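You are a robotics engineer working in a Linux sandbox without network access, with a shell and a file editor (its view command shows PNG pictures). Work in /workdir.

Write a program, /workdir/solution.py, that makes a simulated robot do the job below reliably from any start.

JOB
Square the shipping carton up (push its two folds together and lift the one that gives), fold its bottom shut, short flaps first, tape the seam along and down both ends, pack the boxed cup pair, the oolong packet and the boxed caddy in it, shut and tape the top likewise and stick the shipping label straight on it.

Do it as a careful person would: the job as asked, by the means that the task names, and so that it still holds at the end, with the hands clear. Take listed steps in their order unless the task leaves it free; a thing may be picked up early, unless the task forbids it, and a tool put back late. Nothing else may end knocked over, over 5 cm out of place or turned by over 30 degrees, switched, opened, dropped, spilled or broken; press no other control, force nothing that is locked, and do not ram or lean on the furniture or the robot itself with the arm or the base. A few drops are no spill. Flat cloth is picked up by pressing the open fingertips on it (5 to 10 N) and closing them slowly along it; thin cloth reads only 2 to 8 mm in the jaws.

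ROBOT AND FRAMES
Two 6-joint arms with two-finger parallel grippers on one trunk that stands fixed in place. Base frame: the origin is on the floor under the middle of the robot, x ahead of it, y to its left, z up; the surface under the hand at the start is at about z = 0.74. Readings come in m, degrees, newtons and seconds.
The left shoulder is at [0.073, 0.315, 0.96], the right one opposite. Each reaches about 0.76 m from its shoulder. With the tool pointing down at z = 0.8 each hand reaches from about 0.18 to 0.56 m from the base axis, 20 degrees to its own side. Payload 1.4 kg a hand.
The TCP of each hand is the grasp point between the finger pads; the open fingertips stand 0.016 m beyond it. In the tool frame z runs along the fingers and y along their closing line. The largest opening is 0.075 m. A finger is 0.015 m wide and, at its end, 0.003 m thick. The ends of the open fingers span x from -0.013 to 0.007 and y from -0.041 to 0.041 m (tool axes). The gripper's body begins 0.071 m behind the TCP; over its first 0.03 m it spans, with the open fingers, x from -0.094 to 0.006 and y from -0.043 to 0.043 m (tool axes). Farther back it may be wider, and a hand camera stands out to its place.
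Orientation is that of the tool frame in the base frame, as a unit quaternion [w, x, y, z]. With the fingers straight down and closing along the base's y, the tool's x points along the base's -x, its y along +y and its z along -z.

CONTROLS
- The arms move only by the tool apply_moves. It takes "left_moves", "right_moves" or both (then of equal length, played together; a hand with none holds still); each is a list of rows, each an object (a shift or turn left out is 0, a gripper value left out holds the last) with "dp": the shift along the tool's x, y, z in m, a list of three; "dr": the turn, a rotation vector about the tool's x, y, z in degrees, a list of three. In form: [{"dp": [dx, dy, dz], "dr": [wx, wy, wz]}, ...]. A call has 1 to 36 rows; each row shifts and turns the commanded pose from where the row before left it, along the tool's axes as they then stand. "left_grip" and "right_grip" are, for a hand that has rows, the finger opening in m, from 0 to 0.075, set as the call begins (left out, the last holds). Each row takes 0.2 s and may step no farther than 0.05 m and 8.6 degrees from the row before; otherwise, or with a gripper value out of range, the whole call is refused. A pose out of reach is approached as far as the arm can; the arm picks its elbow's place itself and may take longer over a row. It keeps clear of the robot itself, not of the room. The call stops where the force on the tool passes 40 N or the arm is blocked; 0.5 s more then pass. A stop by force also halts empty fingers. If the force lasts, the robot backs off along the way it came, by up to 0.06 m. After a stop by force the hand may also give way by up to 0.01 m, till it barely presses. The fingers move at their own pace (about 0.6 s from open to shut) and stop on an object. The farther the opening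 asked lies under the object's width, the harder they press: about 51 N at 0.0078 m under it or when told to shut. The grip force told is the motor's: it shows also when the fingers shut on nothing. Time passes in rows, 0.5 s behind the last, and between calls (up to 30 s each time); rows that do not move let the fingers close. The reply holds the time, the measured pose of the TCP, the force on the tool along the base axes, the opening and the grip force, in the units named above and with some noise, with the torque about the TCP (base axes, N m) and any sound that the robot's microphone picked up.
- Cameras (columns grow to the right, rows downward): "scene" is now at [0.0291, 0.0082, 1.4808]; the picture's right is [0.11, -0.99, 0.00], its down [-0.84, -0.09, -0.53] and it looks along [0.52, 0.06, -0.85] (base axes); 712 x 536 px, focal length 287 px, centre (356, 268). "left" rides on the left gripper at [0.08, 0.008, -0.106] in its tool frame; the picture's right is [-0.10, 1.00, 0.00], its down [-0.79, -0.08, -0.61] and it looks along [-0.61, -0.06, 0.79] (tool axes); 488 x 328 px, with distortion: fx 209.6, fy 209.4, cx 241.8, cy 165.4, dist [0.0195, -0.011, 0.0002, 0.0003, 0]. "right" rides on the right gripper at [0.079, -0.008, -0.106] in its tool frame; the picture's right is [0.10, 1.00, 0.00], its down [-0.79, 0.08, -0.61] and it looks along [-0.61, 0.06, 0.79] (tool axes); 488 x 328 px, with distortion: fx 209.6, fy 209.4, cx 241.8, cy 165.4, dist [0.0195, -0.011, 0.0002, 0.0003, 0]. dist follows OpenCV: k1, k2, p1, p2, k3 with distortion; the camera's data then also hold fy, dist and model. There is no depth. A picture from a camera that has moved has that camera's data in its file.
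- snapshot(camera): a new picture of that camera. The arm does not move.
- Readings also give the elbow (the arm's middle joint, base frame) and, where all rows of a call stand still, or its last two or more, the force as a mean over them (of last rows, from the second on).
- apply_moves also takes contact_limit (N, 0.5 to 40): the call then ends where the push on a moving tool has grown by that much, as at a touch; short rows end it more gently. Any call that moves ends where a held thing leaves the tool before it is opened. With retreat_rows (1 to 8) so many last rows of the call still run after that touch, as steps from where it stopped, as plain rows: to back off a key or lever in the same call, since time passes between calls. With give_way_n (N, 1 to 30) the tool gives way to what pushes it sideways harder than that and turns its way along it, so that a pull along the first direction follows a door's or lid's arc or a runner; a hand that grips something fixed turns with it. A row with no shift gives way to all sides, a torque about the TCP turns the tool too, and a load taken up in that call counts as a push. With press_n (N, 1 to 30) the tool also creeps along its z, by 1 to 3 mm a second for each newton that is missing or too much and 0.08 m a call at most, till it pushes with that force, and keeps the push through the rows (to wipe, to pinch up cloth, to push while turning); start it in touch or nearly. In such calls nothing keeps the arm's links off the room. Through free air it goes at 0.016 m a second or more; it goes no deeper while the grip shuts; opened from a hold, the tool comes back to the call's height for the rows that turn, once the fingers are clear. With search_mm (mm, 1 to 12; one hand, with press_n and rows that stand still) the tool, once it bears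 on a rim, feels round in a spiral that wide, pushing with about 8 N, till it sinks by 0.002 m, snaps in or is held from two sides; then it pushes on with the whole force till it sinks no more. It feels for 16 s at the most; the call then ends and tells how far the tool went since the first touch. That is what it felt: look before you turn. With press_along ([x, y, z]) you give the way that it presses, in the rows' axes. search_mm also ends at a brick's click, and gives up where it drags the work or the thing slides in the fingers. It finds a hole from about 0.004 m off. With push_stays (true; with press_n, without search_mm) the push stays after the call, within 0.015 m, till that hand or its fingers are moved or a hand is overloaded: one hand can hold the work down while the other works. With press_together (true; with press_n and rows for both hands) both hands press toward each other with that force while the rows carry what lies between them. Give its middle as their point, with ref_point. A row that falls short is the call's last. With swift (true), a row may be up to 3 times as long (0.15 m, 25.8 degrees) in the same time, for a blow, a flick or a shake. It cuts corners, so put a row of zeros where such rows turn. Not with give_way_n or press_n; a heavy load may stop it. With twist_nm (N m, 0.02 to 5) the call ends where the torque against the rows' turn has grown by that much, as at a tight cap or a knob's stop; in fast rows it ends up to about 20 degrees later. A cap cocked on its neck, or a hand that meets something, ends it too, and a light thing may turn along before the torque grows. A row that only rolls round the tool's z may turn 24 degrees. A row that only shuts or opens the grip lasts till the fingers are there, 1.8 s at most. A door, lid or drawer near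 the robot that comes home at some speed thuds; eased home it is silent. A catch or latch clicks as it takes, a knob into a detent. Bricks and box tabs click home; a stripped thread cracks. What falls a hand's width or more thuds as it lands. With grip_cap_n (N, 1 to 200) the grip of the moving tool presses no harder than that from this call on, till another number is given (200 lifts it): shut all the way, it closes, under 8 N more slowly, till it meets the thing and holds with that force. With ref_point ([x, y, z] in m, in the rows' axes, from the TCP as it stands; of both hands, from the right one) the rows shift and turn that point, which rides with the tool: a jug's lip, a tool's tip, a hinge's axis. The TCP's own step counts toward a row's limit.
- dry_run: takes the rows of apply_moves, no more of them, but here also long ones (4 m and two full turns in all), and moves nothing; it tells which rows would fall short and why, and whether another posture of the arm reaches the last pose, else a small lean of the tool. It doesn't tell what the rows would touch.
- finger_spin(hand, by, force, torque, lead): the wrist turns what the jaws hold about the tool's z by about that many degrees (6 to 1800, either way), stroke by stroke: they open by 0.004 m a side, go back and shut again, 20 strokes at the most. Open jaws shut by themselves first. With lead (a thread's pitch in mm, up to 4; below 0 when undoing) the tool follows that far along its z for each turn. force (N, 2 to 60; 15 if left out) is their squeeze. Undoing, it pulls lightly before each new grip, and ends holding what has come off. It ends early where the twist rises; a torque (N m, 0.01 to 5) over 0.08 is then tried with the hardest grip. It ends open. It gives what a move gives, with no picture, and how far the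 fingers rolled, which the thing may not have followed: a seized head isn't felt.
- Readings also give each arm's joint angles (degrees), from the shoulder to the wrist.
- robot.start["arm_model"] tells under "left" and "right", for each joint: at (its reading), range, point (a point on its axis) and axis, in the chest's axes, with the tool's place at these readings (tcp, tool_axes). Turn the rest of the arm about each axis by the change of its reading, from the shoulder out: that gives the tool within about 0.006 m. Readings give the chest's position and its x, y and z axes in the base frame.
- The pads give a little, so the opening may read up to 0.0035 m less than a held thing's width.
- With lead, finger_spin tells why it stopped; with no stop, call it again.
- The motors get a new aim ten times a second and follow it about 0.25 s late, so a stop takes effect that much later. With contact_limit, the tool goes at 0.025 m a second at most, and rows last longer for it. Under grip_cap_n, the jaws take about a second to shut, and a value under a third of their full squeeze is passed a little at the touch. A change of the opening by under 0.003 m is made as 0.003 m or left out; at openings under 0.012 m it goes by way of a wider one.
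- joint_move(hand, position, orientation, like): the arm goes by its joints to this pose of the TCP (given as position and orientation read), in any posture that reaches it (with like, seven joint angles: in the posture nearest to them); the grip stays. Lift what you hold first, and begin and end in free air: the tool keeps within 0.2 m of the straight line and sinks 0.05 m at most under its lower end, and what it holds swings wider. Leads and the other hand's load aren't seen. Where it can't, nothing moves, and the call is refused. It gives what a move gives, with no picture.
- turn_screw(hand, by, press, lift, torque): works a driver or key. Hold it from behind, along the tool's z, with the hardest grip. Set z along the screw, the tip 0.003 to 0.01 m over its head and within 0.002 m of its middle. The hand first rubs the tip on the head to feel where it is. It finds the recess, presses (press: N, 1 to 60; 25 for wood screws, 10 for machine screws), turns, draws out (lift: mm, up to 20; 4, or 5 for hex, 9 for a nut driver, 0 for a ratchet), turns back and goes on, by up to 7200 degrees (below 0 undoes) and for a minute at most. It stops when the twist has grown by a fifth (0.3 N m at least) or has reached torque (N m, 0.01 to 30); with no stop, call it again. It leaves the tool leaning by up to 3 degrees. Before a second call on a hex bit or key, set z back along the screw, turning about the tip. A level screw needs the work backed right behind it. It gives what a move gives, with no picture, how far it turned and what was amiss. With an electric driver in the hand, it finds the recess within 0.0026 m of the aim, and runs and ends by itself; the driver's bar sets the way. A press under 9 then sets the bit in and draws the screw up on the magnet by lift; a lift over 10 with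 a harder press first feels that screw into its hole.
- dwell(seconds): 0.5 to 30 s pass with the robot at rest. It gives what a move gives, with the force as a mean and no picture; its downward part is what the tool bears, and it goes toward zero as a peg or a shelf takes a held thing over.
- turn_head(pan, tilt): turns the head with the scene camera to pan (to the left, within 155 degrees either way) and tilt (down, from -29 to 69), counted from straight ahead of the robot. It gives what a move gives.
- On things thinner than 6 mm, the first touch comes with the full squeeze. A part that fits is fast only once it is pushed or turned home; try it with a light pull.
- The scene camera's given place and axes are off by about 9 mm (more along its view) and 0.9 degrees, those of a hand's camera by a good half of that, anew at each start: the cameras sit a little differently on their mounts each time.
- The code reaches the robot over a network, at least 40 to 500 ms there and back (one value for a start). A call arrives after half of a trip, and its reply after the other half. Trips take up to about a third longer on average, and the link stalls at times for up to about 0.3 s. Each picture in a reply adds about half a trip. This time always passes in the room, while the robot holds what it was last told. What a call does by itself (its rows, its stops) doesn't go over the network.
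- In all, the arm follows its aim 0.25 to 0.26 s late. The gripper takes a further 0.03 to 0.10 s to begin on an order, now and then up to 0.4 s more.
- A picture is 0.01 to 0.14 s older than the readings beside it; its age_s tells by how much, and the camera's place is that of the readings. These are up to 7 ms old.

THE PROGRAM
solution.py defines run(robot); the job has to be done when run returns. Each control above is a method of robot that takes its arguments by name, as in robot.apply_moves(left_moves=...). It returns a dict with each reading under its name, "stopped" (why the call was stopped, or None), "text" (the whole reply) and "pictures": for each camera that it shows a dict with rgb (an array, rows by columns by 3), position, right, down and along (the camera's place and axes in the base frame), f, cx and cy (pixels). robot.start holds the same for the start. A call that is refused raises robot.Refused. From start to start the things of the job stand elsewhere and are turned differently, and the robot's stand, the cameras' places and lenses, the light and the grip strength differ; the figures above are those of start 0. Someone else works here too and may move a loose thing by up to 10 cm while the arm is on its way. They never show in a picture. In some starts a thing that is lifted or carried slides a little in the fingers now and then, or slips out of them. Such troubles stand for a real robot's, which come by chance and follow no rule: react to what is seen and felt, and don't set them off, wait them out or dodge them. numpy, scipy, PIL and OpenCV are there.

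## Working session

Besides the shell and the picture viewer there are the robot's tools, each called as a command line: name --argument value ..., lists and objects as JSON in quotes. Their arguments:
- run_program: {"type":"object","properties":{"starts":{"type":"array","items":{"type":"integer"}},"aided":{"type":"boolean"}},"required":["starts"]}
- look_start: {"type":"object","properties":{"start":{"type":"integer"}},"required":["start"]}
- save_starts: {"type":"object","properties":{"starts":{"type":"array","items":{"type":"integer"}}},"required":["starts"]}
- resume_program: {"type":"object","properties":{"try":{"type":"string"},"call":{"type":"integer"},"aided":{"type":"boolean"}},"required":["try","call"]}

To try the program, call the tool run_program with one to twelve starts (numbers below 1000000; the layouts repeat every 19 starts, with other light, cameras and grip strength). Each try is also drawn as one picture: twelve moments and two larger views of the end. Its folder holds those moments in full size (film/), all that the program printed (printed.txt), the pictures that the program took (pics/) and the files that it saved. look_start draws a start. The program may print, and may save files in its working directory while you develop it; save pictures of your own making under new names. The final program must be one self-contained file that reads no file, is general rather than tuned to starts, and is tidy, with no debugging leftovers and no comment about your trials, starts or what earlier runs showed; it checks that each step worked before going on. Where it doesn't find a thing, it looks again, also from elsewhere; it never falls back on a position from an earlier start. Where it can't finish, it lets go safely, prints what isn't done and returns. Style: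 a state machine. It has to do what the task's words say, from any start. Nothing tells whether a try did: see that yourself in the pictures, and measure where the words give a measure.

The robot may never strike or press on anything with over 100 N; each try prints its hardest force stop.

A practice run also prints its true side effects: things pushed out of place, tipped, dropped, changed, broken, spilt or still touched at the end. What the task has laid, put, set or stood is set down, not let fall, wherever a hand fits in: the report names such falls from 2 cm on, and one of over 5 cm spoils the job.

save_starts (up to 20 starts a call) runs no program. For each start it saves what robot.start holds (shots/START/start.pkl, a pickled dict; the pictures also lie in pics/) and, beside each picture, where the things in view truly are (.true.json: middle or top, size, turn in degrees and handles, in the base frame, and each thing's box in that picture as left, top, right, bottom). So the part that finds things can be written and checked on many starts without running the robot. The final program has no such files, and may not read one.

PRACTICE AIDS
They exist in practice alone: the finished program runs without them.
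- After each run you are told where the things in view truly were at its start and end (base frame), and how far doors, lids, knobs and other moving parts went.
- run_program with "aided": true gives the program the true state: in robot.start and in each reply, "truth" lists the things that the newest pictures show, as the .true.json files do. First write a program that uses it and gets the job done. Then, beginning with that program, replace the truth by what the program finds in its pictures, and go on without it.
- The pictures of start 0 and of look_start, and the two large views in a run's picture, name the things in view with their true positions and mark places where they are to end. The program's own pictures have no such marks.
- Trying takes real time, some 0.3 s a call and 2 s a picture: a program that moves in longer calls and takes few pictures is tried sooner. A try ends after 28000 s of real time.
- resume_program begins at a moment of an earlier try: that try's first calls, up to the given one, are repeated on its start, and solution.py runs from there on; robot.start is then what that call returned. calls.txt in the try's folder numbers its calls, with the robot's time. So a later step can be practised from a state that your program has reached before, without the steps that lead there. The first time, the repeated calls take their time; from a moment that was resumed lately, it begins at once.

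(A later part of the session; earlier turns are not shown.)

```bash
cd /workdir && sed -n 1,330p src/p9*
```

```text
# ---------------------------------------------------------------- the job

SQUARE_ON = (0, 8, -8, 16)                     # headings of the carton for squaring and folding, best first

# The roller's way for taping: place along the seam, height, lean of the gun, push along the seam and downward, step.
TAIL = -.044
TAPE_ON = ((-.1145, TAIL, 0, 0, 0, .006), (-.1145, TAIL, 0, 5, 0, .006), (-.1145, -.018, 0, 4.5, 0, .006),
           (-.1145, .003, 0, 2.5, 0, .005), (-.11, .016, 0, 1, 0, .005), (-.09, .022, 0, 0, 0, .005),
           (-.088, .0175, 0, 0, 7, .006), (-.05, .0175, 2, 0, 8, .008), (-.015, .0175, 5, 0, 8, .008))
TAPE_OFF = ((.02, .0175, 18, 0, 7, .008), (.05, .0175, 30, 0, 7, .008), (.08, .0175, 42, 0, 7, .008),
            (.092, .0175, 45, 0, 6, .004), (.105, .0175, 48, 0, 3, .004), (.118, .014, 50, 0, 1, .005))
TAPE_ROUND = ((.124, -.002, 52, 0, 0, .005), (.1145, -.006, 54, -4, 0, .006), (.1145, -.018, 54, -4.5, 0, .005))
TAPE_DOWN = ((.1145, TAIL, 54, -4.5, 0, .006),)


class Job(Worker):
    """The state machine.  Each state is a method that returns the next state, or raises Setback to be tried again."""

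    TRIES = 4
    STEPS = {'survey': 'finding the things', 'square': 'squaring the carton', 'fold_bottom': 'folding the bottom',
             'tape_bottom': 'taping the bottom', 'pack': 'packing', 'fold_top': 'folding the top',
             'tape_top': 'taping the top', 'label': 'labelling', 'tidy': 'putting the tape gun back'}

    def __init__(self, robot):
        super().__init__(robot)
        self.state, self.setbacks = 'survey', collections.Counter()
        self.gun_home, self.jammed = None, False
        self.packed = {}

    def run(self):
        while self.state != 'done':
            self.troubles = self.setbacks[self.state]
            try:
                self.put_back()
                self.state = getattr(self, self.state)()
                self.plan.movable = set(GOODS)
            except Exception as trouble:
                print(f'{self.STEPS[self.state]}: {trouble}')
                self.setbacks[self.state] += getattr(trouble, 'weight', 1)
                self.back_off(trouble)
                if self.setbacks[self.state] >= self.TRIES:
                    return self.give_up()
        print('the carton is packed, taped and labelled')

    def attempt(self, step, *arguments, **options):
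        with contextlib.suppress(Setback, self.arms.robot.Refused):
            step(*arguments, **options)

    def back_off(self, trouble):
        """Stop pushing and draw the hands back a little."""
        for h, arm in self.arms.arm.items():
            if h in self.held and arm.load is None:
                self.lose(h)
            place, R = arm.aim
            self.attempt(self.arms.move, h, push=np.zeros(3), rows=2)
            self.attempt(self.arms.move, h, (place - .02 * R[:, 2] + .04 * UPWARD, R))
        if not isinstance(trouble, Mishap):
            self.lost.add('carton')

    def put_back(self):
        """Set down what the hands still hold, where it was taken."""
        for h, (thing, _) in list(self.held.items()):
            self.attempt(self.park, OTHER[h])
            self.put(h, thing.pose)

    def give_up(self):
        self.attempt(self.put_back)
        for h, (thing, _) in list(self.held.items()):
            now = self.in_hand(h)
            pose, _ = self.setting(h, frame(*now.pose[0][:2], now.yaw, thing.pose[0][2]))
            self.attempt(self.arms.move, h, pose, contact_limit=12)
            self.let_go(h, now.pose)
            self.attempt(self.arms.move, h, grip=.075, rows=3)
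        if self.bench:
            if self.state != 'tidy':
                self.attempt(self.tidy)
            self.attempt(self.park)
        print('not done:', ', '.join(list(self.STEPS.values())[list(self.STEPS).index(self.state):]))

    def survey(self):
        self.bench = Bench(self.eyes, *self.eyes.calibrate())
        self.plan = Planner(self.eyes, self.bench)
        self.gun_home = self.bench.things['tape gun'].pose
        return 'square'

    # ---- squaring

    def lower_wall(self, site):
        return on(site, frame(0, Carton.V * cos(self.carton.shape[0]), 0, TABLE))

    def squaring(self, site):
        wall = self.lower_wall(site)
        yield {'left': stop_pose(wall, .02, .008), 'right': nudging(wall, 2, .012)}
        yield {'left': stop_pose(wall), 'right': fork(wall, 90)}
        yield {'left': stop_pose(wall, .012, .029)}
        yield {'right': fork(wall, 140)}
        yield from (self.spindle(wall, MIDDLE[0] - TABLE, SPIN[0], out) for out in (0, .025))
        yield placed(wall, vec(*[(x, .11 + z, z + .01, .01) for x in np.linspace(-.12, .12, 7) for z in (0, .045, .09)]))

    def square(self):
        self.look_round()
        if self.carton.shape[0] < 86:
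            self.prepare(self.squaring, SQUARE_ON)
            if self.carton.flat:
                self.raise_walls(self.pop_open(), 60)
            else:
                self.raise_walls(self.take_fold(), self.carton.shape[0])
            if not self.see('carton', self.watch(self.carton.pose[0]), 2):
                self.find('carton')
        if not 86 - 2 * self.troubles <= self.carton.shape[0] < 102:
            raise Setback('the carton is not square')
        return 'fold_bottom'

    def squeeze(self, wall, angle, right, force, **how):
        """Bring the right hand to a pose, while both hands push the folds toward each other."""
        push = force * wall[1] @ unit((0, Carton.U + Carton.V * cos(angle), -Carton.V * sin(angle)))
        self.arms.go({'left': stop_pose(wall), 'right': right}, rows=3,
                     push={'left': (*-push[:2] * max(0, 1 - 3 / force), -8), 'right': push}, **how)

    def meet_folds(self, higher):
        """Set the left fingertips on the table at the flat carton, and push it against them with the right ones.

        The carton only gives if it is pushed at the height of its creases, and it rocks if the right fold is pushed down.
        Gives the frame of the lower long wall as each hand has felt it.
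        """
        arms = self.arms

        def beside(lift):
            wall = self.lower_wall(self.site)
            return {'left': stop_pose(wall, lift, .004), 'right': nudging(wall, 2, .012, lift + higher)}

        def felt(hand, pose):
            return shifted(wall, wall[1] @ ((arms[hand].pose[0] - pose[0]) @ wall[1] * (0, 1, 1)))

        self.approach('carton', lambda: beside(.025), dict.fromkeys(HANDS, 0))
        wall = self.lower_wall(self.site)
        arms.go(beside(0), step=.006)
        arms.move('left', rows=3, push=-7 * UPWARD)
        gap, off = (arms['left'].pose[0] - stop_pose(wall)[0]) @ wall[1][:, 1], np.zeros(3)
        for attempt in range(4):
            if attempt:
                arms.move('right', shifted(nudging(wall, 2, .012, higher), -off))
            arms.move('right', shifted(nudging(wall, 2, .002, higher), -off), step=.0025)
            error = arms['right'].pose[0] - nudging(wall, 2, .002, higher)[0]
            off += error
            if abs(error[2]) < .001:
                break
        pose = shifted(nudging(wall, 2, -gap - .001, higher), -off)
        arms.move('right', pose, step=.002)
        arms.go({'left': arms['left'].aim, 'right': pose}, rows=4, push={'left': wall[1] @ (0, -3, -7), 'right': wall[1] @ (0, 6, .5)})
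        return {'left': felt('left', stop_pose(wall)), 'right': felt('right', nudging(wall, 2))}

    def pop_open(self):
        """Squeeze the flat carton's folds and lift the right one.  Gives the frame of the wall that stays on the table."""
        felt = self.meet_folds((.002, .0005, .0035)[round(self.troubles) % 3])
        if np.linalg.norm(felt['left'][0] - felt['right'][0]) > .016:
            raise Setback('the fingertips have missed the folds')

        def lift(*stages):
            for angle, force in stages:
                self.squeeze(felt['left'], angle, nudging(felt['right'], angle), force)

        lift((8, 10))
        flat = self.span()
        lift((8, 14), (9, 17), (14, 14), (22, 12), (32, 10))
        if not .006 < flat - self.span() < .026:
            lift((20, 6), (8, 4), (2, 2))
            raise Setback('the carton has not opened')
        lift((45, 6), (60, 4))
        return felt['left']

    def take_fold(self):
        """Take a half open carton by its folds.  Gives the frame of the wall that lies on the table."""
        def beside(back):
            wall, angle = self.lower_wall(self.site), self.carton.shape[0]
            return {'left': stop_pose(wall, back / 2, .004), 'right': fork(wall, angle, back)}

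        self.approach('carton', lambda: beside(.04), {'left': 0, 'right': .035})
        self.arms.go(beside(0), step=.007)
        return self.lower_wall(self.site)

    def raise_walls(self, wall, start):
        """With the upper fold between the right fingers, bend the walls beyond square and ease them back."""
        arms = self.arms
        for angle, force in ((45, 6), (60, 4), (75, 3), (90, 3), (110, 2)):
            if angle > start:
                self.squeeze(wall, angle, fork(wall, angle), force, grip={'right': .035})
        arms.go({'left': stop_pose(wall, .012, .029), 'right': fork(wall, 118)}, push={'left': np.zeros(3), 'right': -5 * UPWARD})
        arms.move('left', on(wall, tips((0, .215, .137), Ry(-18) @ Rx(-25) @ DOWN)), step=.025)
        arms.move('right', *[fork(wall, a) for a in np.linspace(118, 136, 5)], push=-3 * UPWARD)
        arms.wait(1.5 if start < 75 else .5)
        arms.move('right', *[fork(wall, a) for a in np.linspace(130, 88, 6)], push=np.zeros(3))
        arms.move('right', fork(wall, 88, .05))
        self.expect(carton_pose(frame(*wall[0][:2], heading(wall[1][:, 0])), 0), [88] + [0] * 8)

    # ---- folding

    def folding(self, site):
        turns = 3 if self.carton.taped else 1
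        deck, (first, second) = self.deck(site, turns), HANDS if turns == 1 else HANDS[::-1]
        for poses in ({first: blade(first, -.022, .14, .058, 10, .075, 0), second: blade(second, -.018, .14, .058, 15, 0, 0)},
                      {first: blade(first, -.022, .1, 0, 15, .075), second: blade(second, .034, .1, 0)},
                      {first: blade(first, -.022, .1, 0, 66, .024)}, {first: near_flap(first, 5)},
                      {first: near_flap(first, 91), second: far_flap(second, -15, .13)}, {second: far_flap(second, 86)}):
            yield {h: on(deck, pose) for h, pose in poses.items()}
        yield placed(deck, FOOTPRINT + (0, 0, Carton.FLAP, .01))
        yield .6 + self.arms[first].leeway(self.arms[first].ik(on(deck, near_flap(first, 91)))[0], -14 * UPWARD) / .02

    def fold_bottom(self):
        if self.turns == 0 and self.carton.shape[0] < 72:
            return 'square'
        if self.turns != 1:
            self.roll(self.folding, SQUARE_ON, 1 - self.turns)
        if self.carton.limp and self.carton.shape[0] < 82:
            self.slide(self.site)
        self.fold_flaps(*HANDS)
        return 'tape_bottom'

    def fold_top(self):
        self.fold_flaps(*HANDS[::-1])
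        return 'tape_top'

    def bend_flaps(self, left, right, far, near):
        end = self.turns // 2
        self.bench.things['carton'] = self.carton.folded(end, left, right, *((near, far) if end else (far, near)))

    def fold_flaps(self, first, second):
        """Fold both short flaps in, then the near long flap, then the far one."""
        arms = self.arms
        self.prepare(self.folding, SQUARE_ON)
        bends = self.carton.shape[1:].reshape(2, 4)[self.turns // 2]
        if bends.max() < 30 and (self.jammed or bends[2:].max() > 3.5):
            self.spread_flaps()

        def blades(y, z, roll=10, back=0.):
            return {first: on(self.deck(), blade(first, -.022, y, z, roll, .075, back)),
                    second: on(self.deck(), blade(second, -.018, y, z, 15, 0, back))}

        self.approach('carton', lambda: blades(.135, .058), {first: .075, second: 0})
        deck = self.deck()
        inward = {h: deck[1] @ v for h, v in mirrored(0, -2, -1).items()}
        for way in (((.1, .058), (.08, .055)), ((.07, .051), (.055, .037))):
            arms.go(*[blades(*place) for place in way], step=.01, push=inward)
            if max(np.linalg.norm((arms[h].pose[0] - arms[h].aim[0])[:2]) for h in HANDS) > .022:
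                arms.go(blades(.135, .06), push=dict.fromkeys(HANDS, np.zeros(3)))
                self.jammed = True
                raise Setback('the short flaps have jammed')
        arms.go(blades(.052, .012), blades(.1, 0, 15, .04), step=.01, push=dict.fromkeys(HANDS, -8 * UPWARD))

        # The second hand changes to the far side of its flap, to make room for the near long flap.
        for places, push in ((((-.018, .06, .035, 0), (.008, .075, .055, 0), (.034, .07, .052, 0)), 0),
                             (((.034, .055, .03, 0), (.034, .1, 0, .04)), -8)):
            arms.move(second, *[on(deck, blade(second, x, y, z, back=back)) for x, y, z, back in places], push=push * UPWARD)

        # The first hand rolls, so that its upper finger leans the near long flap over its short flap, and leaves.
        for roll, width in ((30, .067), (45, .05), (58, .034), (66, .024)):
            arms.move(first, on(deck, blade(first, -.022, .1, 0, roll, width)), rows=3, grip=width)
        arms.wait(4)
        arms.go({first: on(deck, blade(first, -.027, .1, .003, 35, .07)), second: arms[second].aim}, rows=3, grip={first: .07},
                push={first: np.zeros(3), second: -12 * UPWARD})
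        arms.move(first, *[on(deck, blade(first, -.027, y, z, 30, .07)) for y, z in ((.12, .02), (.165, .045))])
        self.bend_flaps(95, 95, 0, 27)

        arms.travel({first: on(deck, near_flap(first, 0))}, self.bench.room(), {first: 0})
        arms.settle(first)
        self.push_flap(first, -1, lambda bend: on(deck, near_flap(first, bend)), 25, 76)
        away = [shifted(arms[second].aim, deck[1] @ (x, SIDE[second] * y, z)) for x, y, z in ((.005, .01, .03), (.01, .07, .07))]
        arms.move(second, *away, push=np.zeros(3))
        arms.move(first, on(deck, near_flap(first, 91)), step=.01, push=-12 * UPWARD)
        self.bend_flaps(90, 90, 0, 90)

        self.see('carton', self.views(second))
        deck = self.deck()
        arms.move(second, *[on(deck, far_flap(second, -15, y)) for y in (.13, .06)], step=.02)
        arms.settle(second)
        self.push_flap(second, 1, lambda bend: on(deck, far_flap(second, bend)), 0, 86)
        arms.wait(8)
        arms.go(*[{first: on(deck, near_flap(first, bend)), second: on(deck, far_flap(second, bend))} for bend in (70, 45, 30)],
                push=dict.fromkeys(HANDS, np.zeros(3)))
        arms.go({h: shifted(arms[h].aim, deck[1] @ v) for h, v in mirrored(0, .08, .03).items()}, step=.025)
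        self.bend_flaps(88, 88, 52, 52)
        if not self.see('carton', self.watch(deck[0])):
            raise Setback('the flaps are not folded in')

    def spread_flaps(self):
        """Bend both long flaps outward, so that the short ones pass between them."""
        arms, self.jammed = self.arms, False

        def inside(bend, lift=0.):
            return {h: spreading(arms[h], self.deck(), bend, lift) for h in HANDS}

        self.approach('carton', lambda: inside(20, .05), dict.fromkeys(HANDS, 0))
        arms.go(inside(20), step=.008)
        for force in (2, 4, 6, 8):
            outward = {h: SIDE[h] * self.deck()[1][:, 0] for h in HANDS}
            arms.go(inside(-14), step=.006, rows=3, push={h: force * outward[h] for h in HANDS})
            if sum((arms[h].aim[0] - arms[h].pose[0]) @ outward[h] for h in HANDS) < .003:
                break
        arms.go(inside(15), push=dict.fromkeys(HANDS, np.zeros(3)))
        arms.go(inside(15, .06))

    def push_flap(self, hand, side, pose_at, bend, end):
        """Push the near (-1) or far (1) long flap in, no harder than needed, while the other hand holds the carton."""
        arms, other, axes = self.arms, OTHER[hand], self.deck()[1]
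        arms.move(hand, pose_at(bend), step=.008)
        anchor, force, aim, bends = arms[other].pose[0], 6, bend, np.arange(-10, 100, 2.)
        arc = vec(*[pose_at(b)[0] for b in bends])
        for _ in range(14):
            aim = max(aim, min(bend + 14, end + 6))
            push = force * vec(-side * cos(bend + 8), 0, -sin(bend + 8))
            arms.go({hand: pose_at(aim), other: arms[other].aim}, step=.006, rows=2,
                    push={hand: axes @ push, other: axes @ (-1.1 * push[0], 0, -14)})
            if np.linalg.norm(arms[other].pose[0] - anchor) > .035:
                raise Setback('the carton has slid from under the hand')
            place = arms[hand].pose[0] - (arms[other].pose[0] - anchor) * (.5, .5, 0)
            bend = bends[np.linalg.norm(((place - arc) @ axes)[:, ::2], axis=1).argmin()]
            if bend >= end:
                return
            force = np.clip(force + np.clip((aim - bend - 3) / 4, -1.5, 2), 4, 15)

    # ---- taping

    def taping(self, site):
        deck, gun, arm = self.deck(site), self.bench.things['tape gun'], self.arms['right']

        def with_gun():
            for left, places in ((holding_down(0), ((.1145, TAIL, 54), (.124, .002, 52), (.105, .0175, 48), (.15, -.04, 35))),
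                                 (bridging(0), ((-.15, 0, 3), (-.132, TAIL, 0), (-.015, .0175, 5)))):
                for place in places:
```

```bash
cd /workdir && sed -n 330,610p src/p9*
```

```text
                for place in places:
                    F = on(deck, roller(*place))
                    yield from (Gun(F), {'left': on(deck, left), 'right': on(F, TAPING_GRIP)}, placed(F, GUN_DOTS))
            yield {'left': on(deck, bridging(.075))}
            yield {'right': on(on(deck, roller(.16, .05, 20)), TAPING_GRIP)}

        yield with_gun(), self.plan.work_room('tape gun')
        carton = self.carton_room(site)
        for lift in (0, .055):
            yield carton.gap(np.vstack(arm.ball_groups(arm.ik(raised(on(gun.pose, TAPING_GRIP), lift))[0], .05))) / .02

    def tape_bottom(self):
        self.tape_seam()
        return 'pack'

    def tape_top(self):
        self.tape_seam()
        return 'label'

    def tape_seam(self):
        """Tape up the right end, along the seam and down the left end, while the left hand holds the flaps shut."""
        arms, drift = self.arms, np.zeros(3)
        self.prepare(self.taping, (55, 60, 50, 65, 45), with_gun=True)
        self.take('right', 'tape gun', TAPING_GRIP)

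        def gun_at(*place):
            return on(on(self.deck(), shifted(roller(*place), -drift)), self.held['right'][1])

        def run(way):
            """Wherever the roller does not press, its aim is moved against its drift.  Gives how much too high it ends."""
            for y, z, lean, along, down, step in way:
                free = vec(1, not along, not down)
                drift[:] *= free
                if not arms.move('right', gun_at(y, z, lean), step=step, rows=3, push=deck[1] @ (0, along, -down)):
                    raise Setback('the tape gun was stopped')
                off = on(inverse(deck), self.in_hand('right').pose)[0] - (0, y, z)
                drift[:] = np.clip(drift + .6 * free * off, -.012, .012)
            return off[2]

        self.travel({'right': gun_at(-.15, 0, 3)})
        self.approach('carton', lambda: {'left': on(self.deck(), bridging(.075))}, {'left': .07})
        for z, width, force in ((.032, .07, 3), (.018, .05, 9), (.006, .035, 15)):
            arms.move('left', on(self.deck(), bridging(z)), step=.007, grip=width, push=-force * UPWARD)
        self.bend_flaps(90, 90, 90, 90)
        self.see('carton', self.views('right'))
        self.check_hold('right', 'left')
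        if apart(self.held['right'][1], self.taken['right'], .012, 6) > 1 + self.troubles / 2:
            raise Mishap('the tape gun has slid in the fingers')
        arms['right'].point, deck = inverse(self.held['right'][1])[0], self.deck()
        arms.move('right', gun_at(-.132, TAIL, 0))
        arms.settle('right')
        run(TAPE_ON)
        arms.move('left', shifted(arms['left'].aim, deck[1] @ (0, .02, .025)), push=np.zeros(3))
        arms.move('left', (arms['left'].aim[0] + deck[1] @ (.05, 0, 0), on(deck, holding_down(0))[1]), on(deck, holding_down(.03)),
                  step=.025, grip=0)
        arms.settle('left')
        arms.move('left', on(deck, holding_down(.006)), step=.008)
        for force in (7, 13):
            arms.move('left', rows=2, push=-force * UPWARD)
        run(TAPE_OFF)
        for _ in range(3):
            if run(TAPE_ROUND) < .012:
                break
        for _ in range(3):
            if run(TAPE_DOWN) < .007:
                break
        for lean in (45, 37, 30, 24):
            arms.heard.clear()
            arms.move('right', gun_at(*TAPE_DOWN[0][:2], lean), turn=3, push=deck[1] @ (0, -3, 0))
            if 'snap' in arms.heard:
                break
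        arms.move('right', gun_at(.15, -.04, lean), step=.01, push=np.zeros(3))
        arms.move('left', on(deck, holding_down(.05)), push=np.zeros(3))
        self.park('left')
        arms.move('right', gun_at(.16, .05, 20))
        self.put('right', self.held['right'][0].pose)
        self.check_tape()

    def check_tape(self):
        """Look for tape along the seam and on both ends, if need be from a second side."""
        views = []
        for elevation, azimuth in ((35, 100), (22, 70)):
            views += self.watch(self.deck()[0], elevation, azimuth)
            if not self.see('carton', views):
                raise Setback('the flaps are not shut')
            deck = self.deck()
            marks = {'the seam': tape_marks(views, raised(deck, LID), np.arange(-.09, .1, .01))}
            for h, s in SIDE.items():
                marks[f'the {h} end'] = tape_marks(views, on(deck, (vec(0, s * END, 0), Rx(-90 * s))), s * np.arange(.004, .03, .003))
            bare = [name for name, rows in marks.items() if rows.sum() < .8 * len(rows)]
            if not bare and min(map(len, marks.values())) > 3:
                break
        if bare:
            raise Setback('tape is missing on ' + ' and '.join(bare))
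        self.carton.taped += 1

    # ---- packing

    def slot(self, name, site):
        """The pose of the hand that sets a good down in the carton."""
        y, z, azimuth, tilt, aside = PACKING[name]
        return on(site, (vec(0, y + aside, TABLE + 2 * Carton.BOARD + z + GOODS[name][1][2] + .005), pointing(azimuth, tilt)))

    def over_slot(self, name, pose):
        """That pose lifted till the good is above the flaps, and tilted if the arm needs it."""
        lifted = raised(pose, 2 * Carton.WALL + Carton.FLAP + .01 - PACKING[name][1])
        return self.arms['left'].nearest(lambda tilt, _: on(lifted, (np.zeros(3), Ry(tilt))), (2, 0), need=4)

    def packing(self, site):
        carton = self.carton.at(carton_pose(site, 3))
        yield from ({'left': raised(self.slot(name, site), .12)} for name in GOODS)
        for name in GOODS:
            yield carton
            yield {'left': raised(self.slot(name, site), .005)}
        yield from ({'left': self.over_slot(name, self.slot(name, site))} for name in GOODS)
        name = list(GOODS)[len(self.packed)]
        yield max(.3, self.plan.packing_grip(name, self.bench.room('carton', *GOODS) + carton.boxes())[1])

    def pack(self):
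        yaws = (-10, 0, -20, -30)
        while self.turns < 3:
            self.roll(*((lambda site: self.gripping(site, 2), (0, 10, -10)) if self.turns < 2 else (self.packing, yaws)))
        for name in list(GOODS)[len(self.packed):]:
            if name in self.lost and self.fallen_in(name):
                continue
            for enough in (.3, .2, 0):
                self.prepare(self.packing, yaws)
                grip, ease = self.plan.packing_grip(name)
                if ease >= enough:
                    break
                self.move_aside(name, self.plan.judge(self.packing(self.site), self.bench.room('carton', *GOODS))[1])
            else:
                raise Setback(f'there is no room to take the {name}')
            self.pack_good(name, grip)
        return 'fold_top'

    def pack_good(self, name, grip):
        arms = self.arms
        self.take('left', name, grip)

        def place():
            return on(self.slot(name, self.site), inverse(grip))

        def tool(lift):
            return raised(on(place(), self.held['left'][1]), lift)

        top = self.over_slot(name, tool(0))
        self.travel({'left': top})
        self.check_hold('left')
        self.see('carton', self.views('left'))
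        arms.move('left', tool(.035))
        arms.settle('left')
        pose = tool(.005)
        arms.move('left', pose, step=.005)
        self.let_go('left', place())
        arms.move('left', grip=min(.075, arms['left'].width + .012), rows=3)
        arms.move('left', raised(pose, .1), top)
        if not self.inside(name, self.eyes.look('left')):
            self.lost.add(name)
            raise Mishap(f'the {name} is not in its place')

    def fallen_in(self, name):
        """Look for a lost good inside the carton.  True if it lies well enough there."""
        self.park()
        self.see('carton', self.views())
        self.travel({'left': self.over_slot(name, self.slot(name, self.site))}, {'left': .075})
        view, slot = self.eyes.look('left'), self.slot(name, self.site)
        floor = TABLE + 2 * Carton.BOARD
        for level in [floor] + [np.vstack(below.solids())[:, 2].max() for below in self.packed.values()]:
            good = find_good(name, view, [self.carton.near_side(view)], level)
            if good is None or (abs(on(inverse(self.site), good.pose)[0][:2]) > (Carton.V, Carton.U)).any():
                continue
            if all(Room(other.boxes()).gap(placed(good.pose, good.dots() * (.8, .8, .6, 0))) > 0 for other in self.packed.values()):
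                self.bench.things[name] = good
                self.lost.discard(name)
                misplaced = min(apart(on(good.pose, grip), slot, .014, 12) for grip in packing_grips(name, good))
                if misplaced < 1 or name == list(GOODS)[-1] and level == floor:
                    self.packed[name], self.bench.things[name] = good, None
                break
        return name in self.packed

    def inside(self, name, view):
        """Whether a view shows a good in its place in the carton; it then counts as packed."""
        good = self.bench.things[name]
        coloured, visible = overlap(good, view, [self.carton.near_side(view)])
        if coloured > .45 and visible > .1:
            self.packed[name], self.bench.things[name] = good, None
        return name in self.packed

    # ---- the label

    def labelling(self, site):
        deck = self.deck(site)
        yield {'right': on(deck, laying(35, z=.03))}
        yield {'right': on(deck, laying(4, -.06, .03)), 'left': on(deck, rubbing(.03, .04))}
        yield {'left': on(deck, rubbing(-.04, 0))}
        yield Room(Gun(self.gun_home).boxes()).gap(placed(site, FOOTPRINT + (0, 0, .78, 0))) / .03

    def label(self):
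        self.prepare(self.labelling, (5, -3, 13, 21))
        self.peel_label()
        self.stick_label(self.aim_label())
        label = Thing('label', 'white', on(self.deck(), frame(LABEL_X, 0, 90, LID)), [LABEL])
        views = self.watch(self.deck()[0], 50)
        self.see('carton', views)
        label = fit(label, views, label.on_table(15, 8))
        if label.match < .5 or abs(wrap(label.yaw - self.carton.yaw, 90)) > 5:
            print('not done: the label is not seen to lie straight on the carton')
        return 'tidy'

    def peel_label(self):
        """Pinch the label's free end and draw it off the feeder."""
        arms, label = self.arms, label_on(self.bench.things['label feeder'])

        def pinch(x, z):
            return on(label.pose, tips((x - .052, 0, z), pinching(0, 25)))

        self.travel({'right': pinch(-.025, 0)}, {'right': .03})
        arms.settle('right')
        arms.move('right', pinch(.014, -.001), step=.005)
        arms.settle('right')
        arms.move('right', grip=0, rows=5, grip_cap_n=15)
        for x, z, step in ((.004, .015, .004), (-.02, .04, .006), (-.08, .07, .01)):
            arms.move('right', pinch(x, z), step=step)
        if overlap(label.at(shifted(label.pose, .02 * label.pose[1][:, 0])), self.eyes.look())[0] > .45:
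            raise Setback('the label has stayed on the feeder')

    def aim_label(self):
        """Hold the label over the carton.  Gives the deck frame, shifted and turned against the way it sits in the fingers."""
        arms, label = self.arms, Thing('label', 'white', HANGING, [LABEL])
        arms['right'].load = placed(HANGING, label.dots()) + (0, 0, 0, .015)
        try:
            self.travel({'right': on(self.deck(), laying(35, z=.03))})
        finally:
            arms['right'].load = None
        arms.settle('right')
        views, label = self.views('right'), label.at(on(arms['right'].aim, HANGING))
        self.see('carton', views)
        if overlap(label, views[0])[0] < .3:
            raise Setback('the label is not in the fingers')
        found = fit(label, views[:1], vec(5, 6, 2, 3, 3, 5), reach=.015)
        off, skew = on(inverse(label.pose), found.pose) if found.match > .6 else BASE
        return on(self.deck(), on(frame(LABEL_X + off[1], 0, -rotvec(skew)[2]), frame(-LABEL_X, 0, 0)))

    def stick_label(self, aimed):
        """Lay the label down from its free end, hold it with the left hand while the right lets go, and press it on."""
        arms, deck = self.arms, self.deck()
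        arms.move('right', on(aimed, laying(35, z=.03)))
        arms.settle('right')
        arms.move('right', *[on(aimed, laying(angle)) for angle in (35, 28, 20, 12, 4)], step=.005)
        self.travel({'left': on(deck, rubbing(.03, .035))}, {'left': .03})
        arms.settle('left')
        arms.move('left', on(deck, rubbing(.03, .002)), step=.008)
        arms.move('left', on(deck, rubbing(.03, 0)), rows=3, push=-6 * UPWARD)
        arms.move('right', on(aimed, laying(4, z=.005)), rows=3, grip=.014)
        arms.move('right', on(aimed, laying(4, -.02, .004)), step=.004)
        arms.move('right', on(aimed, laying(4, -.06, .03)))
        for y in (.01, -.015, -.04):
            arms.move('left', raised(arms['left'].aim, .012), on(deck, rubbing(y, .012)), push=np.zeros(3))
            arms.move('left', on(deck, rubbing(y, 0)), rows=4, hold=2, push=-6 * UPWARD)
        arms.move('left', on(deck, rubbing(0, .06)), push=np.zeros(3))

    def tidy(self):
        self.look_round()
        if apart(self.bench.things['tape gun'].pose, self.gun_home, .015, 8) > 1:
            self.move_gun(self.gun_home)
        self.park()
        return 'done'


def run(robot):
    Job(robot).run()
```

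```bash
cd /workdir && cat src/p4* src/p5*
```

```text
# ---------------------------------------------------------------- things and how they are found

# hue, its tolerance, and the saturations at which a pixel begins to count and counts fully
TINTS = {'card': (55, 30, .06, .24), 'tape': (58, 14, .4, .52), 'gun': (42, 26, .36, .54), 'red': (24, 18, .3, .5),
         'blue': (-110, 35, .12, .32), 'green': (160, 55, .06, .22), 'yellow': (78, 12, .2, .48)}
BLEED = .001                                   # a colour ends so far inside a thing's outline


def ramp(x, low, high):
    return np.clip((x - low) / (high - low), 0, 1)


def tinted(view, tint):
    """How much each pixel of a view has a colour, from 0 to 1."""
    if tint not in view.tints:
        r, g, b = colour = (view.rgb / view.white).transpose(2, 0, 1)
        value, warmth = colour.max(0), (r + g) / 2 - b
        saturation = np.hypot(r - g, warmth) / (value + .05)
        if tint in TINTS:
            hue, tolerance, low, high = TINTS[tint]
            off = abs(wrap(np.degrees(np.arctan2(warmth, r - g)) - hue))
            image = ramp(off, tolerance + 4, tolerance - 4) * ramp(saturation, low, high)
        else:
            image = (ramp(value, .72, .45) * ramp(saturation, .4, .3) if tint == 'dark' else
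                     ramp(value, .5, .85) * ramp(saturation, .2, .1))
        view.tints[tint] = image.astype(np.float32)
    return view.tints[tint]


OCTANTS = np.array(list(itertools.product((False, True), repeat=3)))


def cuboid(low, high):
    return np.where(OCTANTS, high, low)


def drum(x, y, radius, low, high):
    return vec(*[(x + radius * cos(a), y + radius * sin(a), z) for a in range(0, 360, 20) for z in (low, high)])


class Thing:
    """Convex solids of one colour, with a pose and perhaps some angles that give their shape."""

    def __init__(self, name, tint, pose, parts=(), shape=()):
        self.name, self.tint, self.pose, self.fixed_parts, self.shape = name, tint, pose, parts, vec(*shape)

    def parts(self):
        return self.fixed_parts

    def solids(self):
        return [self.pose[0] + part @ self.pose[1].T for part in self.parts()]

    def boxes(self):
        return [box(self.pose, part.min(0), part.max(0)) for part in self.parts()]

    def dots(self):
        """Points spread over it, as balls of no size in its own frame."""
        grids = [middle + vec(*itertools.product(*[np.linspace(-h, h, 1 + math.ceil(h / .02)) if h > .003 else (0,)
                                                   for h in half])) @ axes.T for middle, axes, half in self.at(BASE).boxes()]
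        return np.pad(np.vstack(grids), ((0, 0), (0, 1)))

    def at(self, pose, shape=None):
        other = copy.copy(self)
        other.pose, other.shape = pose, self.shape if shape is None else vec(*shape)
        return other

    def varied(self, x):
        return self.at(nudged(self.pose, x), self.shape + x[6:])

    @property
    def yaw(self):
        return wrap(heading(self.pose[1][:, 1]) - 90)

    def play(self):
        """How far each angle of its shape may be off."""
        return ()

    def variants(self):
        """The shapes that it may have if a step has gone wrong."""
        return [self]

    def on_table(self, shift, turn):
        """The spread (mm and degrees) of a thing that can only slide and turn on the table."""
        up = np.round(abs(self.pose[1][2]))
        return np.r_[shift * (1 - up), turn * up, self.play()]


def outline(view, solids, blocked):
    """Points on the visible outline: weights of the solids' corners, and outward directions in the picture."""
    points = np.vstack(solids)
    pixels, near = view.pixels(points).astype(np.float32), view.depth(points) < .03
    mixes, normals, first, unit_rows = [], [], 0, np.eye(len(points))
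    for solid in solids:
        hull = first + cv2.convexHull(pixels[first:first + len(solid)], returnPoints=False)[:, 0]
        first += len(solid)
        for i, j in zip(hull, np.roll(hull, -1)):
            along = pixels[j] - pixels[i]
            length = np.linalg.norm(along)
            if length > 2 and not near[i] and not near[j]:
                n = int(min(30, 1 + length / 4))
                t = (np.arange(n)[:, None] + .5) / n
                mixes.append((1 - t) * unit_rows[i] + t * unit_rows[j])
                normals += [(along[1] / length, -along[0] / length)] * n
    if not mixes:
        return np.zeros((0, len(points))), np.zeros((0, 2))
    mixes, normals = np.vstack(mixes), np.array(normals)
    at = view.pixels(mixes @ points)
    keep = ((at > 4) & (at < vec(*blocked.shape[::-1]) - 5)).all(1)
    keep &= view.sample((view.cover(solids) | blocked).astype(np.float32), at + 3 * normals) < .1
    keep &= view.sample(blocked.astype(np.float32), at - 3 * normals) < .1
    return mixes[keep], normals[keep]


def edges(view, tint, at, normals, reach, blocked):
    """How far along each normal the colour ends (pixels), and whether it does."""
    n = int(np.clip(reach.max(), 2, 40))
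    offsets = np.arange(-n - 4, n + 5)
    lines = at[:, None] + offsets[:, None] * normals[:, None]
    level, gone = view.sample(tinted(view, tint), lines), view.sample(blocked.astype(np.float32), lines)
    fall = ndimage.correlate1d(level, vec(.2, .4, .4, 0, -.4, -.4, -.2))
    fall[ndimage.maximum_filter1d(gone, 7) > .1] = 0
    worth = (fall * (1 - .4 * (offsets / np.maximum(reach, 2)[:, None]) ** 2))[:, 4:-4]
    rows, k = np.arange(len(at)), worth.argmax(1) + 4
    a, b, c = fall[rows, k - 1], fall[rows, k], fall[rows, k + 1]
    return offsets[k] + np.clip((a - c) / np.minimum(2 * (a - 2 * b + c), -1e-6), -.7, .7), worth.max(1) > .3


def fit(thing, views, spread, others=(), reach=.02):
    """Move a thing, within a spread, so that its outline meets the edges of its colour in the views.

    The result tells in .seen how many points of its outline are in view, and in .match what share of them fit.
    """
    free = np.flatnonzero(spread)
    basis, x = np.diag(spread)[free], np.zeros(len(free))
    hidden = [view.hidden | view.cover([s for other in others for s in other.solids()]) for view in views]
    for limit in np.geomspace(reach, .004, 7):
        now = thing.varied(x @ basis)
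        solids = now.solids()
        points = np.vstack(solids)
        slopes = np.array([np.vstack(thing.varied((x + d) @ basis).solids()) - points for d in .01 * np.eye(len(x))])
        J, r, seen, met = [np.zeros((0, len(x)))], [np.zeros(0)], 0, 0
        for view, blocked in zip(views, hidden):
            mixes, normals = outline(view, solids, blocked)
            if len(mixes) < 6:
                continue
            places = mixes @ points
            at, scale = view.pixels(places), view.focal[0] / view.depth(places)
            off, found = edges(view, thing.tint, at - BLEED * scale[:, None] * normals, normals, limit * scale, blocked)
            noise = (.5 + .001 * scale) * math.sqrt(1 + len(at) / 25)
            J.append((((view.pixels(places + mixes @ slopes) - at) * normals).sum(2).T / .01 / noise[:, None])[found])
            r.append(np.c_[off / noise, np.maximum(1, .4 * limit * scale) / noise][found].ravel())
            seen, met = seen + len(at), met + (found & (abs(off) < 1 + .002 * scale)).sum()
        J, (r, bound), step = np.vstack(J), np.concatenate(r).reshape(-1, 2).T, np.zeros(len(x))
        for _ in range(4):
            weighted = J.T / (1 + ((r - J @ step) / bound) ** 2)
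            step = np.linalg.solve(weighted @ J + np.eye(len(x)), weighted @ r - x)
        x += step
    now = thing.varied(x @ basis)
    now.seen, now.match = seen, met / max(seen, 1)
    return now


def fit_held(thing, views, others):
    """Fit a thing, given in the frame of the tool that holds it, which may have slid in the fingers."""
    best = None
    for x, z in ((0, 0), (0, 18), (-16, 0), (16, 0), (0, 32)):
        found = fit(thing.varied(vec(x, 0, z, 0, 0, 0)), views, vec(5, 2, 5, 2, 5, 2), others, .012)
        if found.match > .9 and found.seen >= 20:
            return found
        best = best or found
    return best


def overlap(thing, view, others=()):
    """What share of a thing's visible pixels have its colour, and what share of it is visible."""
    whole = view.cover(thing.solids())
    visible = whole & ~view.hidden & ~view.cover([s for other in others for s in other.solids()])
    return tinted(view, thing.tint)[visible].sum() / max(visible.sum(), 1), visible.sum() / max(whole.sum(), 1)


CELL, MAP_CORNER, MAP_SIZE = .005, vec(-.2, -1), (240, 400)
GRID = np.dstack(np.indices(MAP_SIZE)) * CELL + MAP_CORNER


def top_view(view, image, height=TABLE):
    """A picture as a map of the level plane at some height."""
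    return view.sample(image.astype(np.float32), view.pixels(np.dstack([GRID, np.full(MAP_SIZE, height)])))


def patches(view, tint, height, least, others=()):
    """Patches of a colour within reach, as rectangles at a height: (middle, length, width, heading of the length)."""
    mask = (tinted(view, tint) > .5) & ~view.hidden & ~view.cover([s for other in others for s in other.solids()])
    labels, _ = ndimage.label(ndimage.binary_opening(ndimage.binary_fill_holes(ndimage.binary_closing(mask)), np.ones((3, 3))))
    for k, window in enumerate(ndimage.find_objects(labels), 1):
        pixels = np.argwhere(labels[window] == k)[:, ::-1] + (window[1].start, window[0].start)
        points = view.at_height(pixels, height)
        if len(pixels) * (view.depth(points).mean() / view.focal[0]) ** 2 > least:
            middle, (a, b), angle = cv2.minAreaRect(points[:, :2].astype(np.float32))
            if math.hypot(*middle) < 1:
                yield vec(*middle, height), max(a, b), min(a, b), angle if a > b else angle + 90


class Carton(Thing):
    """Four walls around the z axis, whose bottom flaps are at +z.

    Its shape: the angle between the walls, then how far each flap is bent in, at the bottom and at the top,
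    in the order left, right (short ones), +x, -x (long ones).
    """
    U, V, WALL, FLAP, BOARD = .1, .07, .048, .072, .0035

    def __init__(self, pose):
        super().__init__('carton', 'card', pose, shape=[2] + [0] * 8)
        self.taped = 0                         # how many of its two seams are taped

    def play(self):
        return vec(1 if self.taped else 6, *[6 * (self.taped <= end) for end in (0, 1) for _ in range(4)]) * (not self.flat)

    def varied(self, x):
        """As it is squared up, the middle of a lying carton rises."""
        other = super().varied(x)
        other.pose = raised(other.pose, round(abs(self.pose[1][2, 0])) * self.V * (sin(other.shape[0]) - sin(self.shape[0])))
        return other

    def variants(self):
        if abs(self.pose[1][2, 2]) < .5:
            angles = () if self.taped else (2, 22, 36, 50, 68, 88)
            return [self.varied(np.r_[np.zeros(6), angle - self.shape[0], np.zeros(8)]) for angle in angles] or [self]
        end = int(self.pose[1][2, 2] < 0)
        folds = ((0, 0, 0, 0), (45, 45, 0, 0), (45, 45, 0, 45), (45, 45, 45, 0), (88, 88, 52, 52), (90, 90, 90, 90))
        return [self.folded(end, *bends) for bends in folds] if self.taped <= end else [self]

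    def folded(self, end, *bends):
        """The carton with the flaps of its bottom (0) or top (1) bent so."""
        return self.at(self.pose, np.r_[self.shape[:1 + 4 * end], bends, self.shape[5 + 4 * end:]])

    def panels(self):
        """The frames of the walls and then the flaps (x outward, y along the hinge, z from it), and their half widths."""
        side = vec(sin(self.shape[0]), -cos(self.shape[0]), 0)
        walls = []
        for middle, along, half in (((0, self.U, 0), -side, self.V), ((0, -self.U, 0), side, self.V),
                                    (self.V * side, (0, 1, 0), self.U), (-self.V * side, (0, -1, 0), self.U)):
            R = Rz(heading(along) - 90)
            walls.append(((middle + R[:, 0] * self.BOARD / 2, R), half))
        return walls + [(on(F, (vec(0, 0, end * (self.WALL - self.BOARD * (half == self.V))), Rx(90 - 90 * end) @ Ry(-bend))),
                         half - .0015) for end, bends in zip((1, -1), self.shape[1:].reshape(2, 4))
                        for (F, half), bend in zip(walls, bends)]

    def extents(self):
        t = self.BOARD / 2
        return [(F, (-t, -half, -self.WALL * (k < 4)), (t, half, self.WALL if k < 4 else self.FLAP))
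                for k, (F, half) in enumerate(self.panels())]

    def parts(self):
        plates = [F[0] + cuboid(low, high) @ F[1].T for F, low, high in self.extents()]
        return [np.vstack(plates[:4])] + plates[4:]

    def boxes(self):
        return [box(on(self.pose, F), low, high) for F, low, high in self.extents()]

    def near_side(self, view):
        """The walls and flaps that stand between a camera and the inside."""
        eye = on(inverse(self.pose), view.pose)[0]
        return Thing(self.name, self.tint, self.pose, [F[0] + cuboid(low, high) @ F[1].T for F, low, high in self.extents()
                                                       if (eye - F[0]) @ F[1][:, 0] > 0])

    @property
    def flat(self):
        return self.shape[0] < 25

    @property
    def limp(self):
        """Whether it is an open tube, which shears under the lightest push."""
        return not self.flat and self.shape[1:3].max() < 45


def find_carton(view, others):
    guesses = [Carton((middle, Rz(wrap(angle + 90, 180)) @ Ry(-90)))
               for middle, _, _, angle in patches(view, 'card', TABLE + .006, .04, others)]
    return best_of(guesses, view, others)


def best_of(guesses, view, others, need=.55):
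    """The guess that fits a view best, or None."""
    found = [fit(guess, [view], guess.on_table(20, 15), others) for guess in guesses]
    scores = [thing.match * (thing.seen > 12) * min(1, overlap(thing, view, others)[0] / .6) for thing in found]
    return found[np.argmax(scores)] if max(scores, default=0) > need else None


GOODS = {'boxed cup pair': ('blue', (.104, .054, .038)), 'oolong packet': ('green', (.088, .05, .034)),
         'boxed caddy': ('yellow', (.054, .054, .04))}


def find_good(name, view, others, floor=TABLE):
    tint, size = GOODS[name]
    size = vec(*size)
    guesses = [Thing(name, tint, frame(*middle[:2], angle + turn, floor + size[2] / 2), [cuboid(-size / 2, size / 2)])
               for middle, length, _, angle in patches(view, tint, floor + size[2] / 2, .3 * size[0] * size[1], others)
               if length < 2 * size[0] + .02 for turn in (0, -30, 30)]
    return best_of(guesses, view, others)


class Gun(Thing):
    """The tape gun.  Its frame is at the roller, with x away from the handle and z along the roller."""
    HEIGHT = .029
    ROLL, HANDLE = drum(-.104, .0595, .053, -.0255, .0255), cuboid((-.294, .023, -.0155), (-.165, .043, .0155))

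    def __init__(self, pose):
        super().__init__('tape gun', 'gun', pose, [self.ROLL, self.HANDLE])

    def boxes(self):
        roll = [box(on(self.pose, frame(-.104, .0595, a)), (-.046, -.027, -.026), (.046, .027, .026)) for a in (0, 60, 120)]
        return roll + [super().boxes()[1], box(self.pose, (-.165, -.008, -.029), (.012, .03, .026)),
                       box(self.pose, (-.21, 0, -.029), (-.1, .08, -.024))]


def find_gun(view, others):
    guesses = []
    for roll, across, _, _ in patches(view, 'red', TABLE + 2 * Gun.HEIGHT, .002, others):
        for handle, length, _, _ in patches(view, 'red', TABLE + .04, .001, others):
            if across < .1 and .06 < length < .16 and .08 < np.linalg.norm(roll - handle) < .18:
                R = Rz(heading(roll - handle) - heading(Gun.ROLL.mean(0) - Gun.HANDLE.mean(0)))
                guesses.append(Gun((vec(*(roll - R @ Gun.ROLL.mean(0))[:2], TABLE + Gun.HEIGHT), R)))
    return best_of(guesses, view, others)


def tape_marks(views, F, rows):
    """For each visible row across a seam, whether it shows tape: more orange than the card, or else glossy.

    F has its y along the seam and its z out of the face.
    """
    across, marks = vec(-.058, -.052, -.046, -.008, 0, .008, .046, .052, .058), np.full(len(rows), np.nan)
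    points = F[0] + vec(*[[(x, y, 0) for x in across] for y in rows]) @ F[1].T
    for view in views:
        if unit(view.pose[0] - F[0]) @ F[1][:, 2] > .2:
            pixels = view.pixels(points)
            r, g, _ = np.log(view.sample((view.rgb / view.white).astype(np.float32), pixels) + .01).transpose(2, 0, 1)
            orange, bright = (np.median(x[:, 3:6], 1) - np.maximum(np.median(x[:, :3], 1), np.median(x[:, 6:], 1))
                              for x in (r - g, r))
            seen = ((pixels > 2) & (pixels < vec(*view.hidden.shape[::-1]) - 3)).all((1, 2))
            seen &= view.sample(view.hidden.astype(np.float32), pixels).max(1) < .1
            marks[seen] = np.fmax(marks, np.maximum(orange / .06, bright / .12))[seen]
    return marks[~np.isnan(marks)] > 1


# The feeder's frame is at the middle of the label that it offers, with x away from the label's free end.
LABEL_HEIGHT = .075
FEEDER, LABEL = cuboid((-.017, -.06, -LABEL_HEIGHT), (.092, .06, 0)), cuboid((-.05, -.031, 0), (.05, .031, .0003))


def find_feeder(view, others):
    """Looks for a white label on a dark top."""
    dark = top_view(view, tinted(view, 'dark') * ~view.hidden, TABLE + LABEL_HEIGHT)
    white = top_view(view, tinted(view, 'white') * ~view.hidden, TABLE + LABEL_HEIGHT)
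    best = -1, None
    for yaw in range(-60, 61, 10):
        x, y = np.tensordot(Rz(yaw)[:2, :2].T, np.mgrid[-22:23, -22:23] * CELL, 1)
        label = (abs(x) < .045) & (abs(y) < .027)
        top = (x > -.02) & (x < .088) & (abs(y) < .056) & ((x > .055) | (abs(y) > .035))
        score = np.minimum(cv2.filter2D(dark, -1, top / top.sum()), cv2.filter2D(white, -1, label / label.sum()) + .15)
        if score.max() > best[0]:
            place = MAP_CORNER + CELL * vec(*np.unravel_index(score.argmax(), score.shape))
            best = score.max(), frame(*place, yaw, TABLE + LABEL_HEIGHT)
    return best_of([Thing('label feeder', 'dark', best[1], [FEEDER])], view, others, .3) if best[0] > .75 else None


def label_on(feeder):
    return Thing('label', 'white', feeder.pose, [LABEL])


def find_near(variants, view, others):
    """Looks for a thing that may have been moved along the table, and may have one of several shapes."""
    worth = (2 * tinted(view, variants[0].tint) - 1) * ~view.hidden * ~view.cover([s for other in others for s in other.solids()])
    guesses, shifts = [], np.arange(-.125, .13, .025)
    for variant in variants:
        place, R = variant.pose
        solids = [s - place for s in variant.solids()]
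        moves = [(place + (x, y, 0), Rz(turn)) for x in shifts for y in shifts for turn in (-40, -20, 0, 20, 40)]
        moves.sort(key=lambda m: -worth[view.cover([m[0] + s @ m[1].T for s in solids])].sum())
        guesses += [variant.at((p, turn @ R)) for p, turn in moves[:3]]
    return best_of(guesses, view, others, .45)

# ---------------------------------------------------------------- the map of the bench

CLUTTER_TOP = TABLE + .075


def cells(points):
    return tuple(np.clip(np.round((points[..., :2] - MAP_CORNER) / CELL).astype(int), 0, np.subtract(MAP_SIZE, 1)).T)


def boards(points):
    """Boxes round the upright boards (the leaflets) among points."""
    points = points[(points[:, 2] > CLUTTER_TOP + .015) & (points[:, 2] < 1.1)]
    _, groups = connected_components(np.linalg.norm(points[:, None, :2] - points[:, :2], axis=2) < .07)
    for group in (points[groups == k] for k in np.flatnonzero(np.bincount(groups) >= 10)):
        for limit in (.03, .012, .006):
            middle = group.mean(0)
            normal = np.linalg.svd(group - middle, full_matrices=False)[2][2]
            group = group[abs((group - middle) @ normal) <= max(limit, np.median(abs((group - middle) @ normal)))]
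        normal *= np.sign(normal[:2] @ middle[:2])
        R = Rz(heading(normal)) @ Ry(-math.degrees(math.asin(normal[2])))
        if R[2, 2] > .8:
            along, up = (group - middle) @ R[:, 1], (vec(TABLE, 1.04) - middle[2]) / R[2, 2]
            yield box((middle, R), (-.003, along.min() - .025, up[0]), (.05, along.max() + .025, up[1]))


class Bench:
    """The table, what stands fast on it, and the things of the job."""

    def __init__(self, eyes, views, points):
        self.things, scene = {}, views[0]
        for name in ('tape gun', *GOODS, 'carton', 'label feeder'):
            found = (self.search(name, view) for view in views)
            self.things[name] = next(filter(None, found), None)
            if self.things[name] is None:
                raise Setback(f'the {name} is nowhere to be seen')
        F = self.levelling(views)
        eyes.reframe(F, views)
        for name, thing in self.things.items():
            self.things[name] = fit(thing, views, thing.on_table(20, 15), self.others(name), .015)
        back = frame(*self.things['label feeder'].pose[0][:2], self.find_table(scene), TABLE)
        self.fixed = [box(back, (.1, -2, -1), (.3, 2, 1)), *boards(F[0] + points @ F[1].T)]
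        self.find_clutter(scene)
        self.fixed.append(self.further_leaflet(back))

    def others(self, *names):
        """The things that may hide the named ones."""
        return [thing for name, thing in self.things.items()
                if thing and name not in names and not (name == 'carton' and thing.flat)]

    def search(self, name, view):
        others = self.others(name)
        if name in GOODS:
            return find_good(name, view, others)
        return {'carton': find_carton, 'tape gun': find_gun, 'label feeder': find_feeder}[name](view, others)

    def levelling(self, views):
        """The change of frame that puts the things' feet on a level table."""
        rows, errors = [], []
        for name, thing in self.things.items():
            found = fit(thing, views, np.r_[20, 20, 20, thing.on_table(0, 15)[3:]], self.others(name))
            x, y, z = np.vstack(found.solids()).mean(0)
            weight = found.match * (.3 if name == 'label feeder' else 1)
            rows.append(weight * vec(1, y, .45 - x))
            errors.append(weight * (thing.pose[0][2] - found.pose[0][2]))
        rows = np.array(rows)
        lift, *turn = np.linalg.solve(rows.T @ rows + np.diag((.002, .002, .002)), rows.T @ errors)
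        R, pivot = rotmat(np.degrees((*turn, 0))), vec(.45, 0, TABLE)
        return pivot + (0, 0, lift) - R @ pivot, R

    def find_table(self, scene):
        """Map how far inside the white table's edge each cell lies, up to the feeder.  Gives the table's heading."""
        place, R = self.things['label feeder'].pose
        white = (top_view(scene, tinted(scene, 'white') * ~scene.hidden) > .5) & ((GRID - place[:2]) @ R[:2, 0] < 0)
        white = ndimage.binary_opening(white, iterations=2)
        covered = top_view(scene, scene.cover([s for thing in self.things.values() for s in thing.solids()])) > .5
        labels, _ = ndimage.label(white | ndimage.binary_dilation(covered, iterations=6))
        hull = cv2.convexHull(np.argwhere(white & (labels == labels[cells(self.things['carton'].pose[0])]))[:, ::-1].astype(np.int32))
        table = cv2.fillConvexPoly(np.zeros(MAP_SIZE, np.uint8), hull, 1)
        self.inside = (ndimage.distance_transform_edt(table) - ndimage.distance_transform_edt(1 - table)) * CELL
        slopes = np.dstack(np.gradient(ndimage.gaussian_filter(self.inside, 8))) / CELL
        return heading(slopes[(abs(self.inside) < .05) & (slopes @ R[:2, 0] > .98)].sum(0) + R[:2, 0])

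    def find_clutter(self, scene):
        """How far each cell of the map lies from things that are no part of the job, on the table or beside it."""
        grey = (scene.rgb / scene.white).mean(2).astype(np.float32)
        rough = cv2.morphologyEx(cv2.GaussianBlur(grey, (0, 0), .8), cv2.MORPH_GRADIENT, np.ones((3, 3))) > .13
        bare = (tinted(scene, 'white') > .6) | (grey > .5) & (tinted(scene, 'card') > .5)
        known = scene.cover([corners(b) for b in self.room().boxes[1:] + [PLATE]])
        strange, unseen = (top_view(scene, image & ~ndimage.binary_dilation(known, iterations=6)) > .5
                           for image in (rough | ~bare, scene.hidden))
        slope = np.abs(np.gradient(self.inside))
        beside = slope[1] > .5 * slope[0]
        clutter = (strange | unseen) & ((self.inside > .015) | beside & (self.inside < -.025)) | unseen & beside
        clutter = ndimage.binary_opening(ndimage.binary_closing(clutter, iterations=2), iterations=1)
        labels, _ = ndimage.label(clutter)
        clutter &= np.bincount(labels.ravel())[labels] * CELL ** 2 > .0008
        self.free = ndimage.distance_transform_edt(~clutter) * CELL

    def further_leaflet(self, back):
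        """The cameras see little of the wall to the left of the carton's own leaflet, so another is assumed to lean there."""
        ends = [((corners(board) - back[0]) @ back[1][:, 1]).max() for board in self.fixed[1:]
                if np.linalg.norm(board[0] - self.things['carton'].pose[0]) < .45]
        return box(on(back, (vec(-.03, 0, 0), Ry(16))), (0, min(ends, default=-.07) + .15, 0), (.05, 2, .31))

    def clutter_distance(self, points):
        return np.hypot(self.free[cells(points)], np.maximum(points[:, 2] - CLUTTER_TOP, 0))

    def room(self, *without):
        """All obstacles but the table, without some things."""
        things = [thing for name, thing in self.things.items() if thing and name not in without]
        return Room(self.fixed + [b for thing in things for b in thing.boxes()], self.clutter_distance)
```

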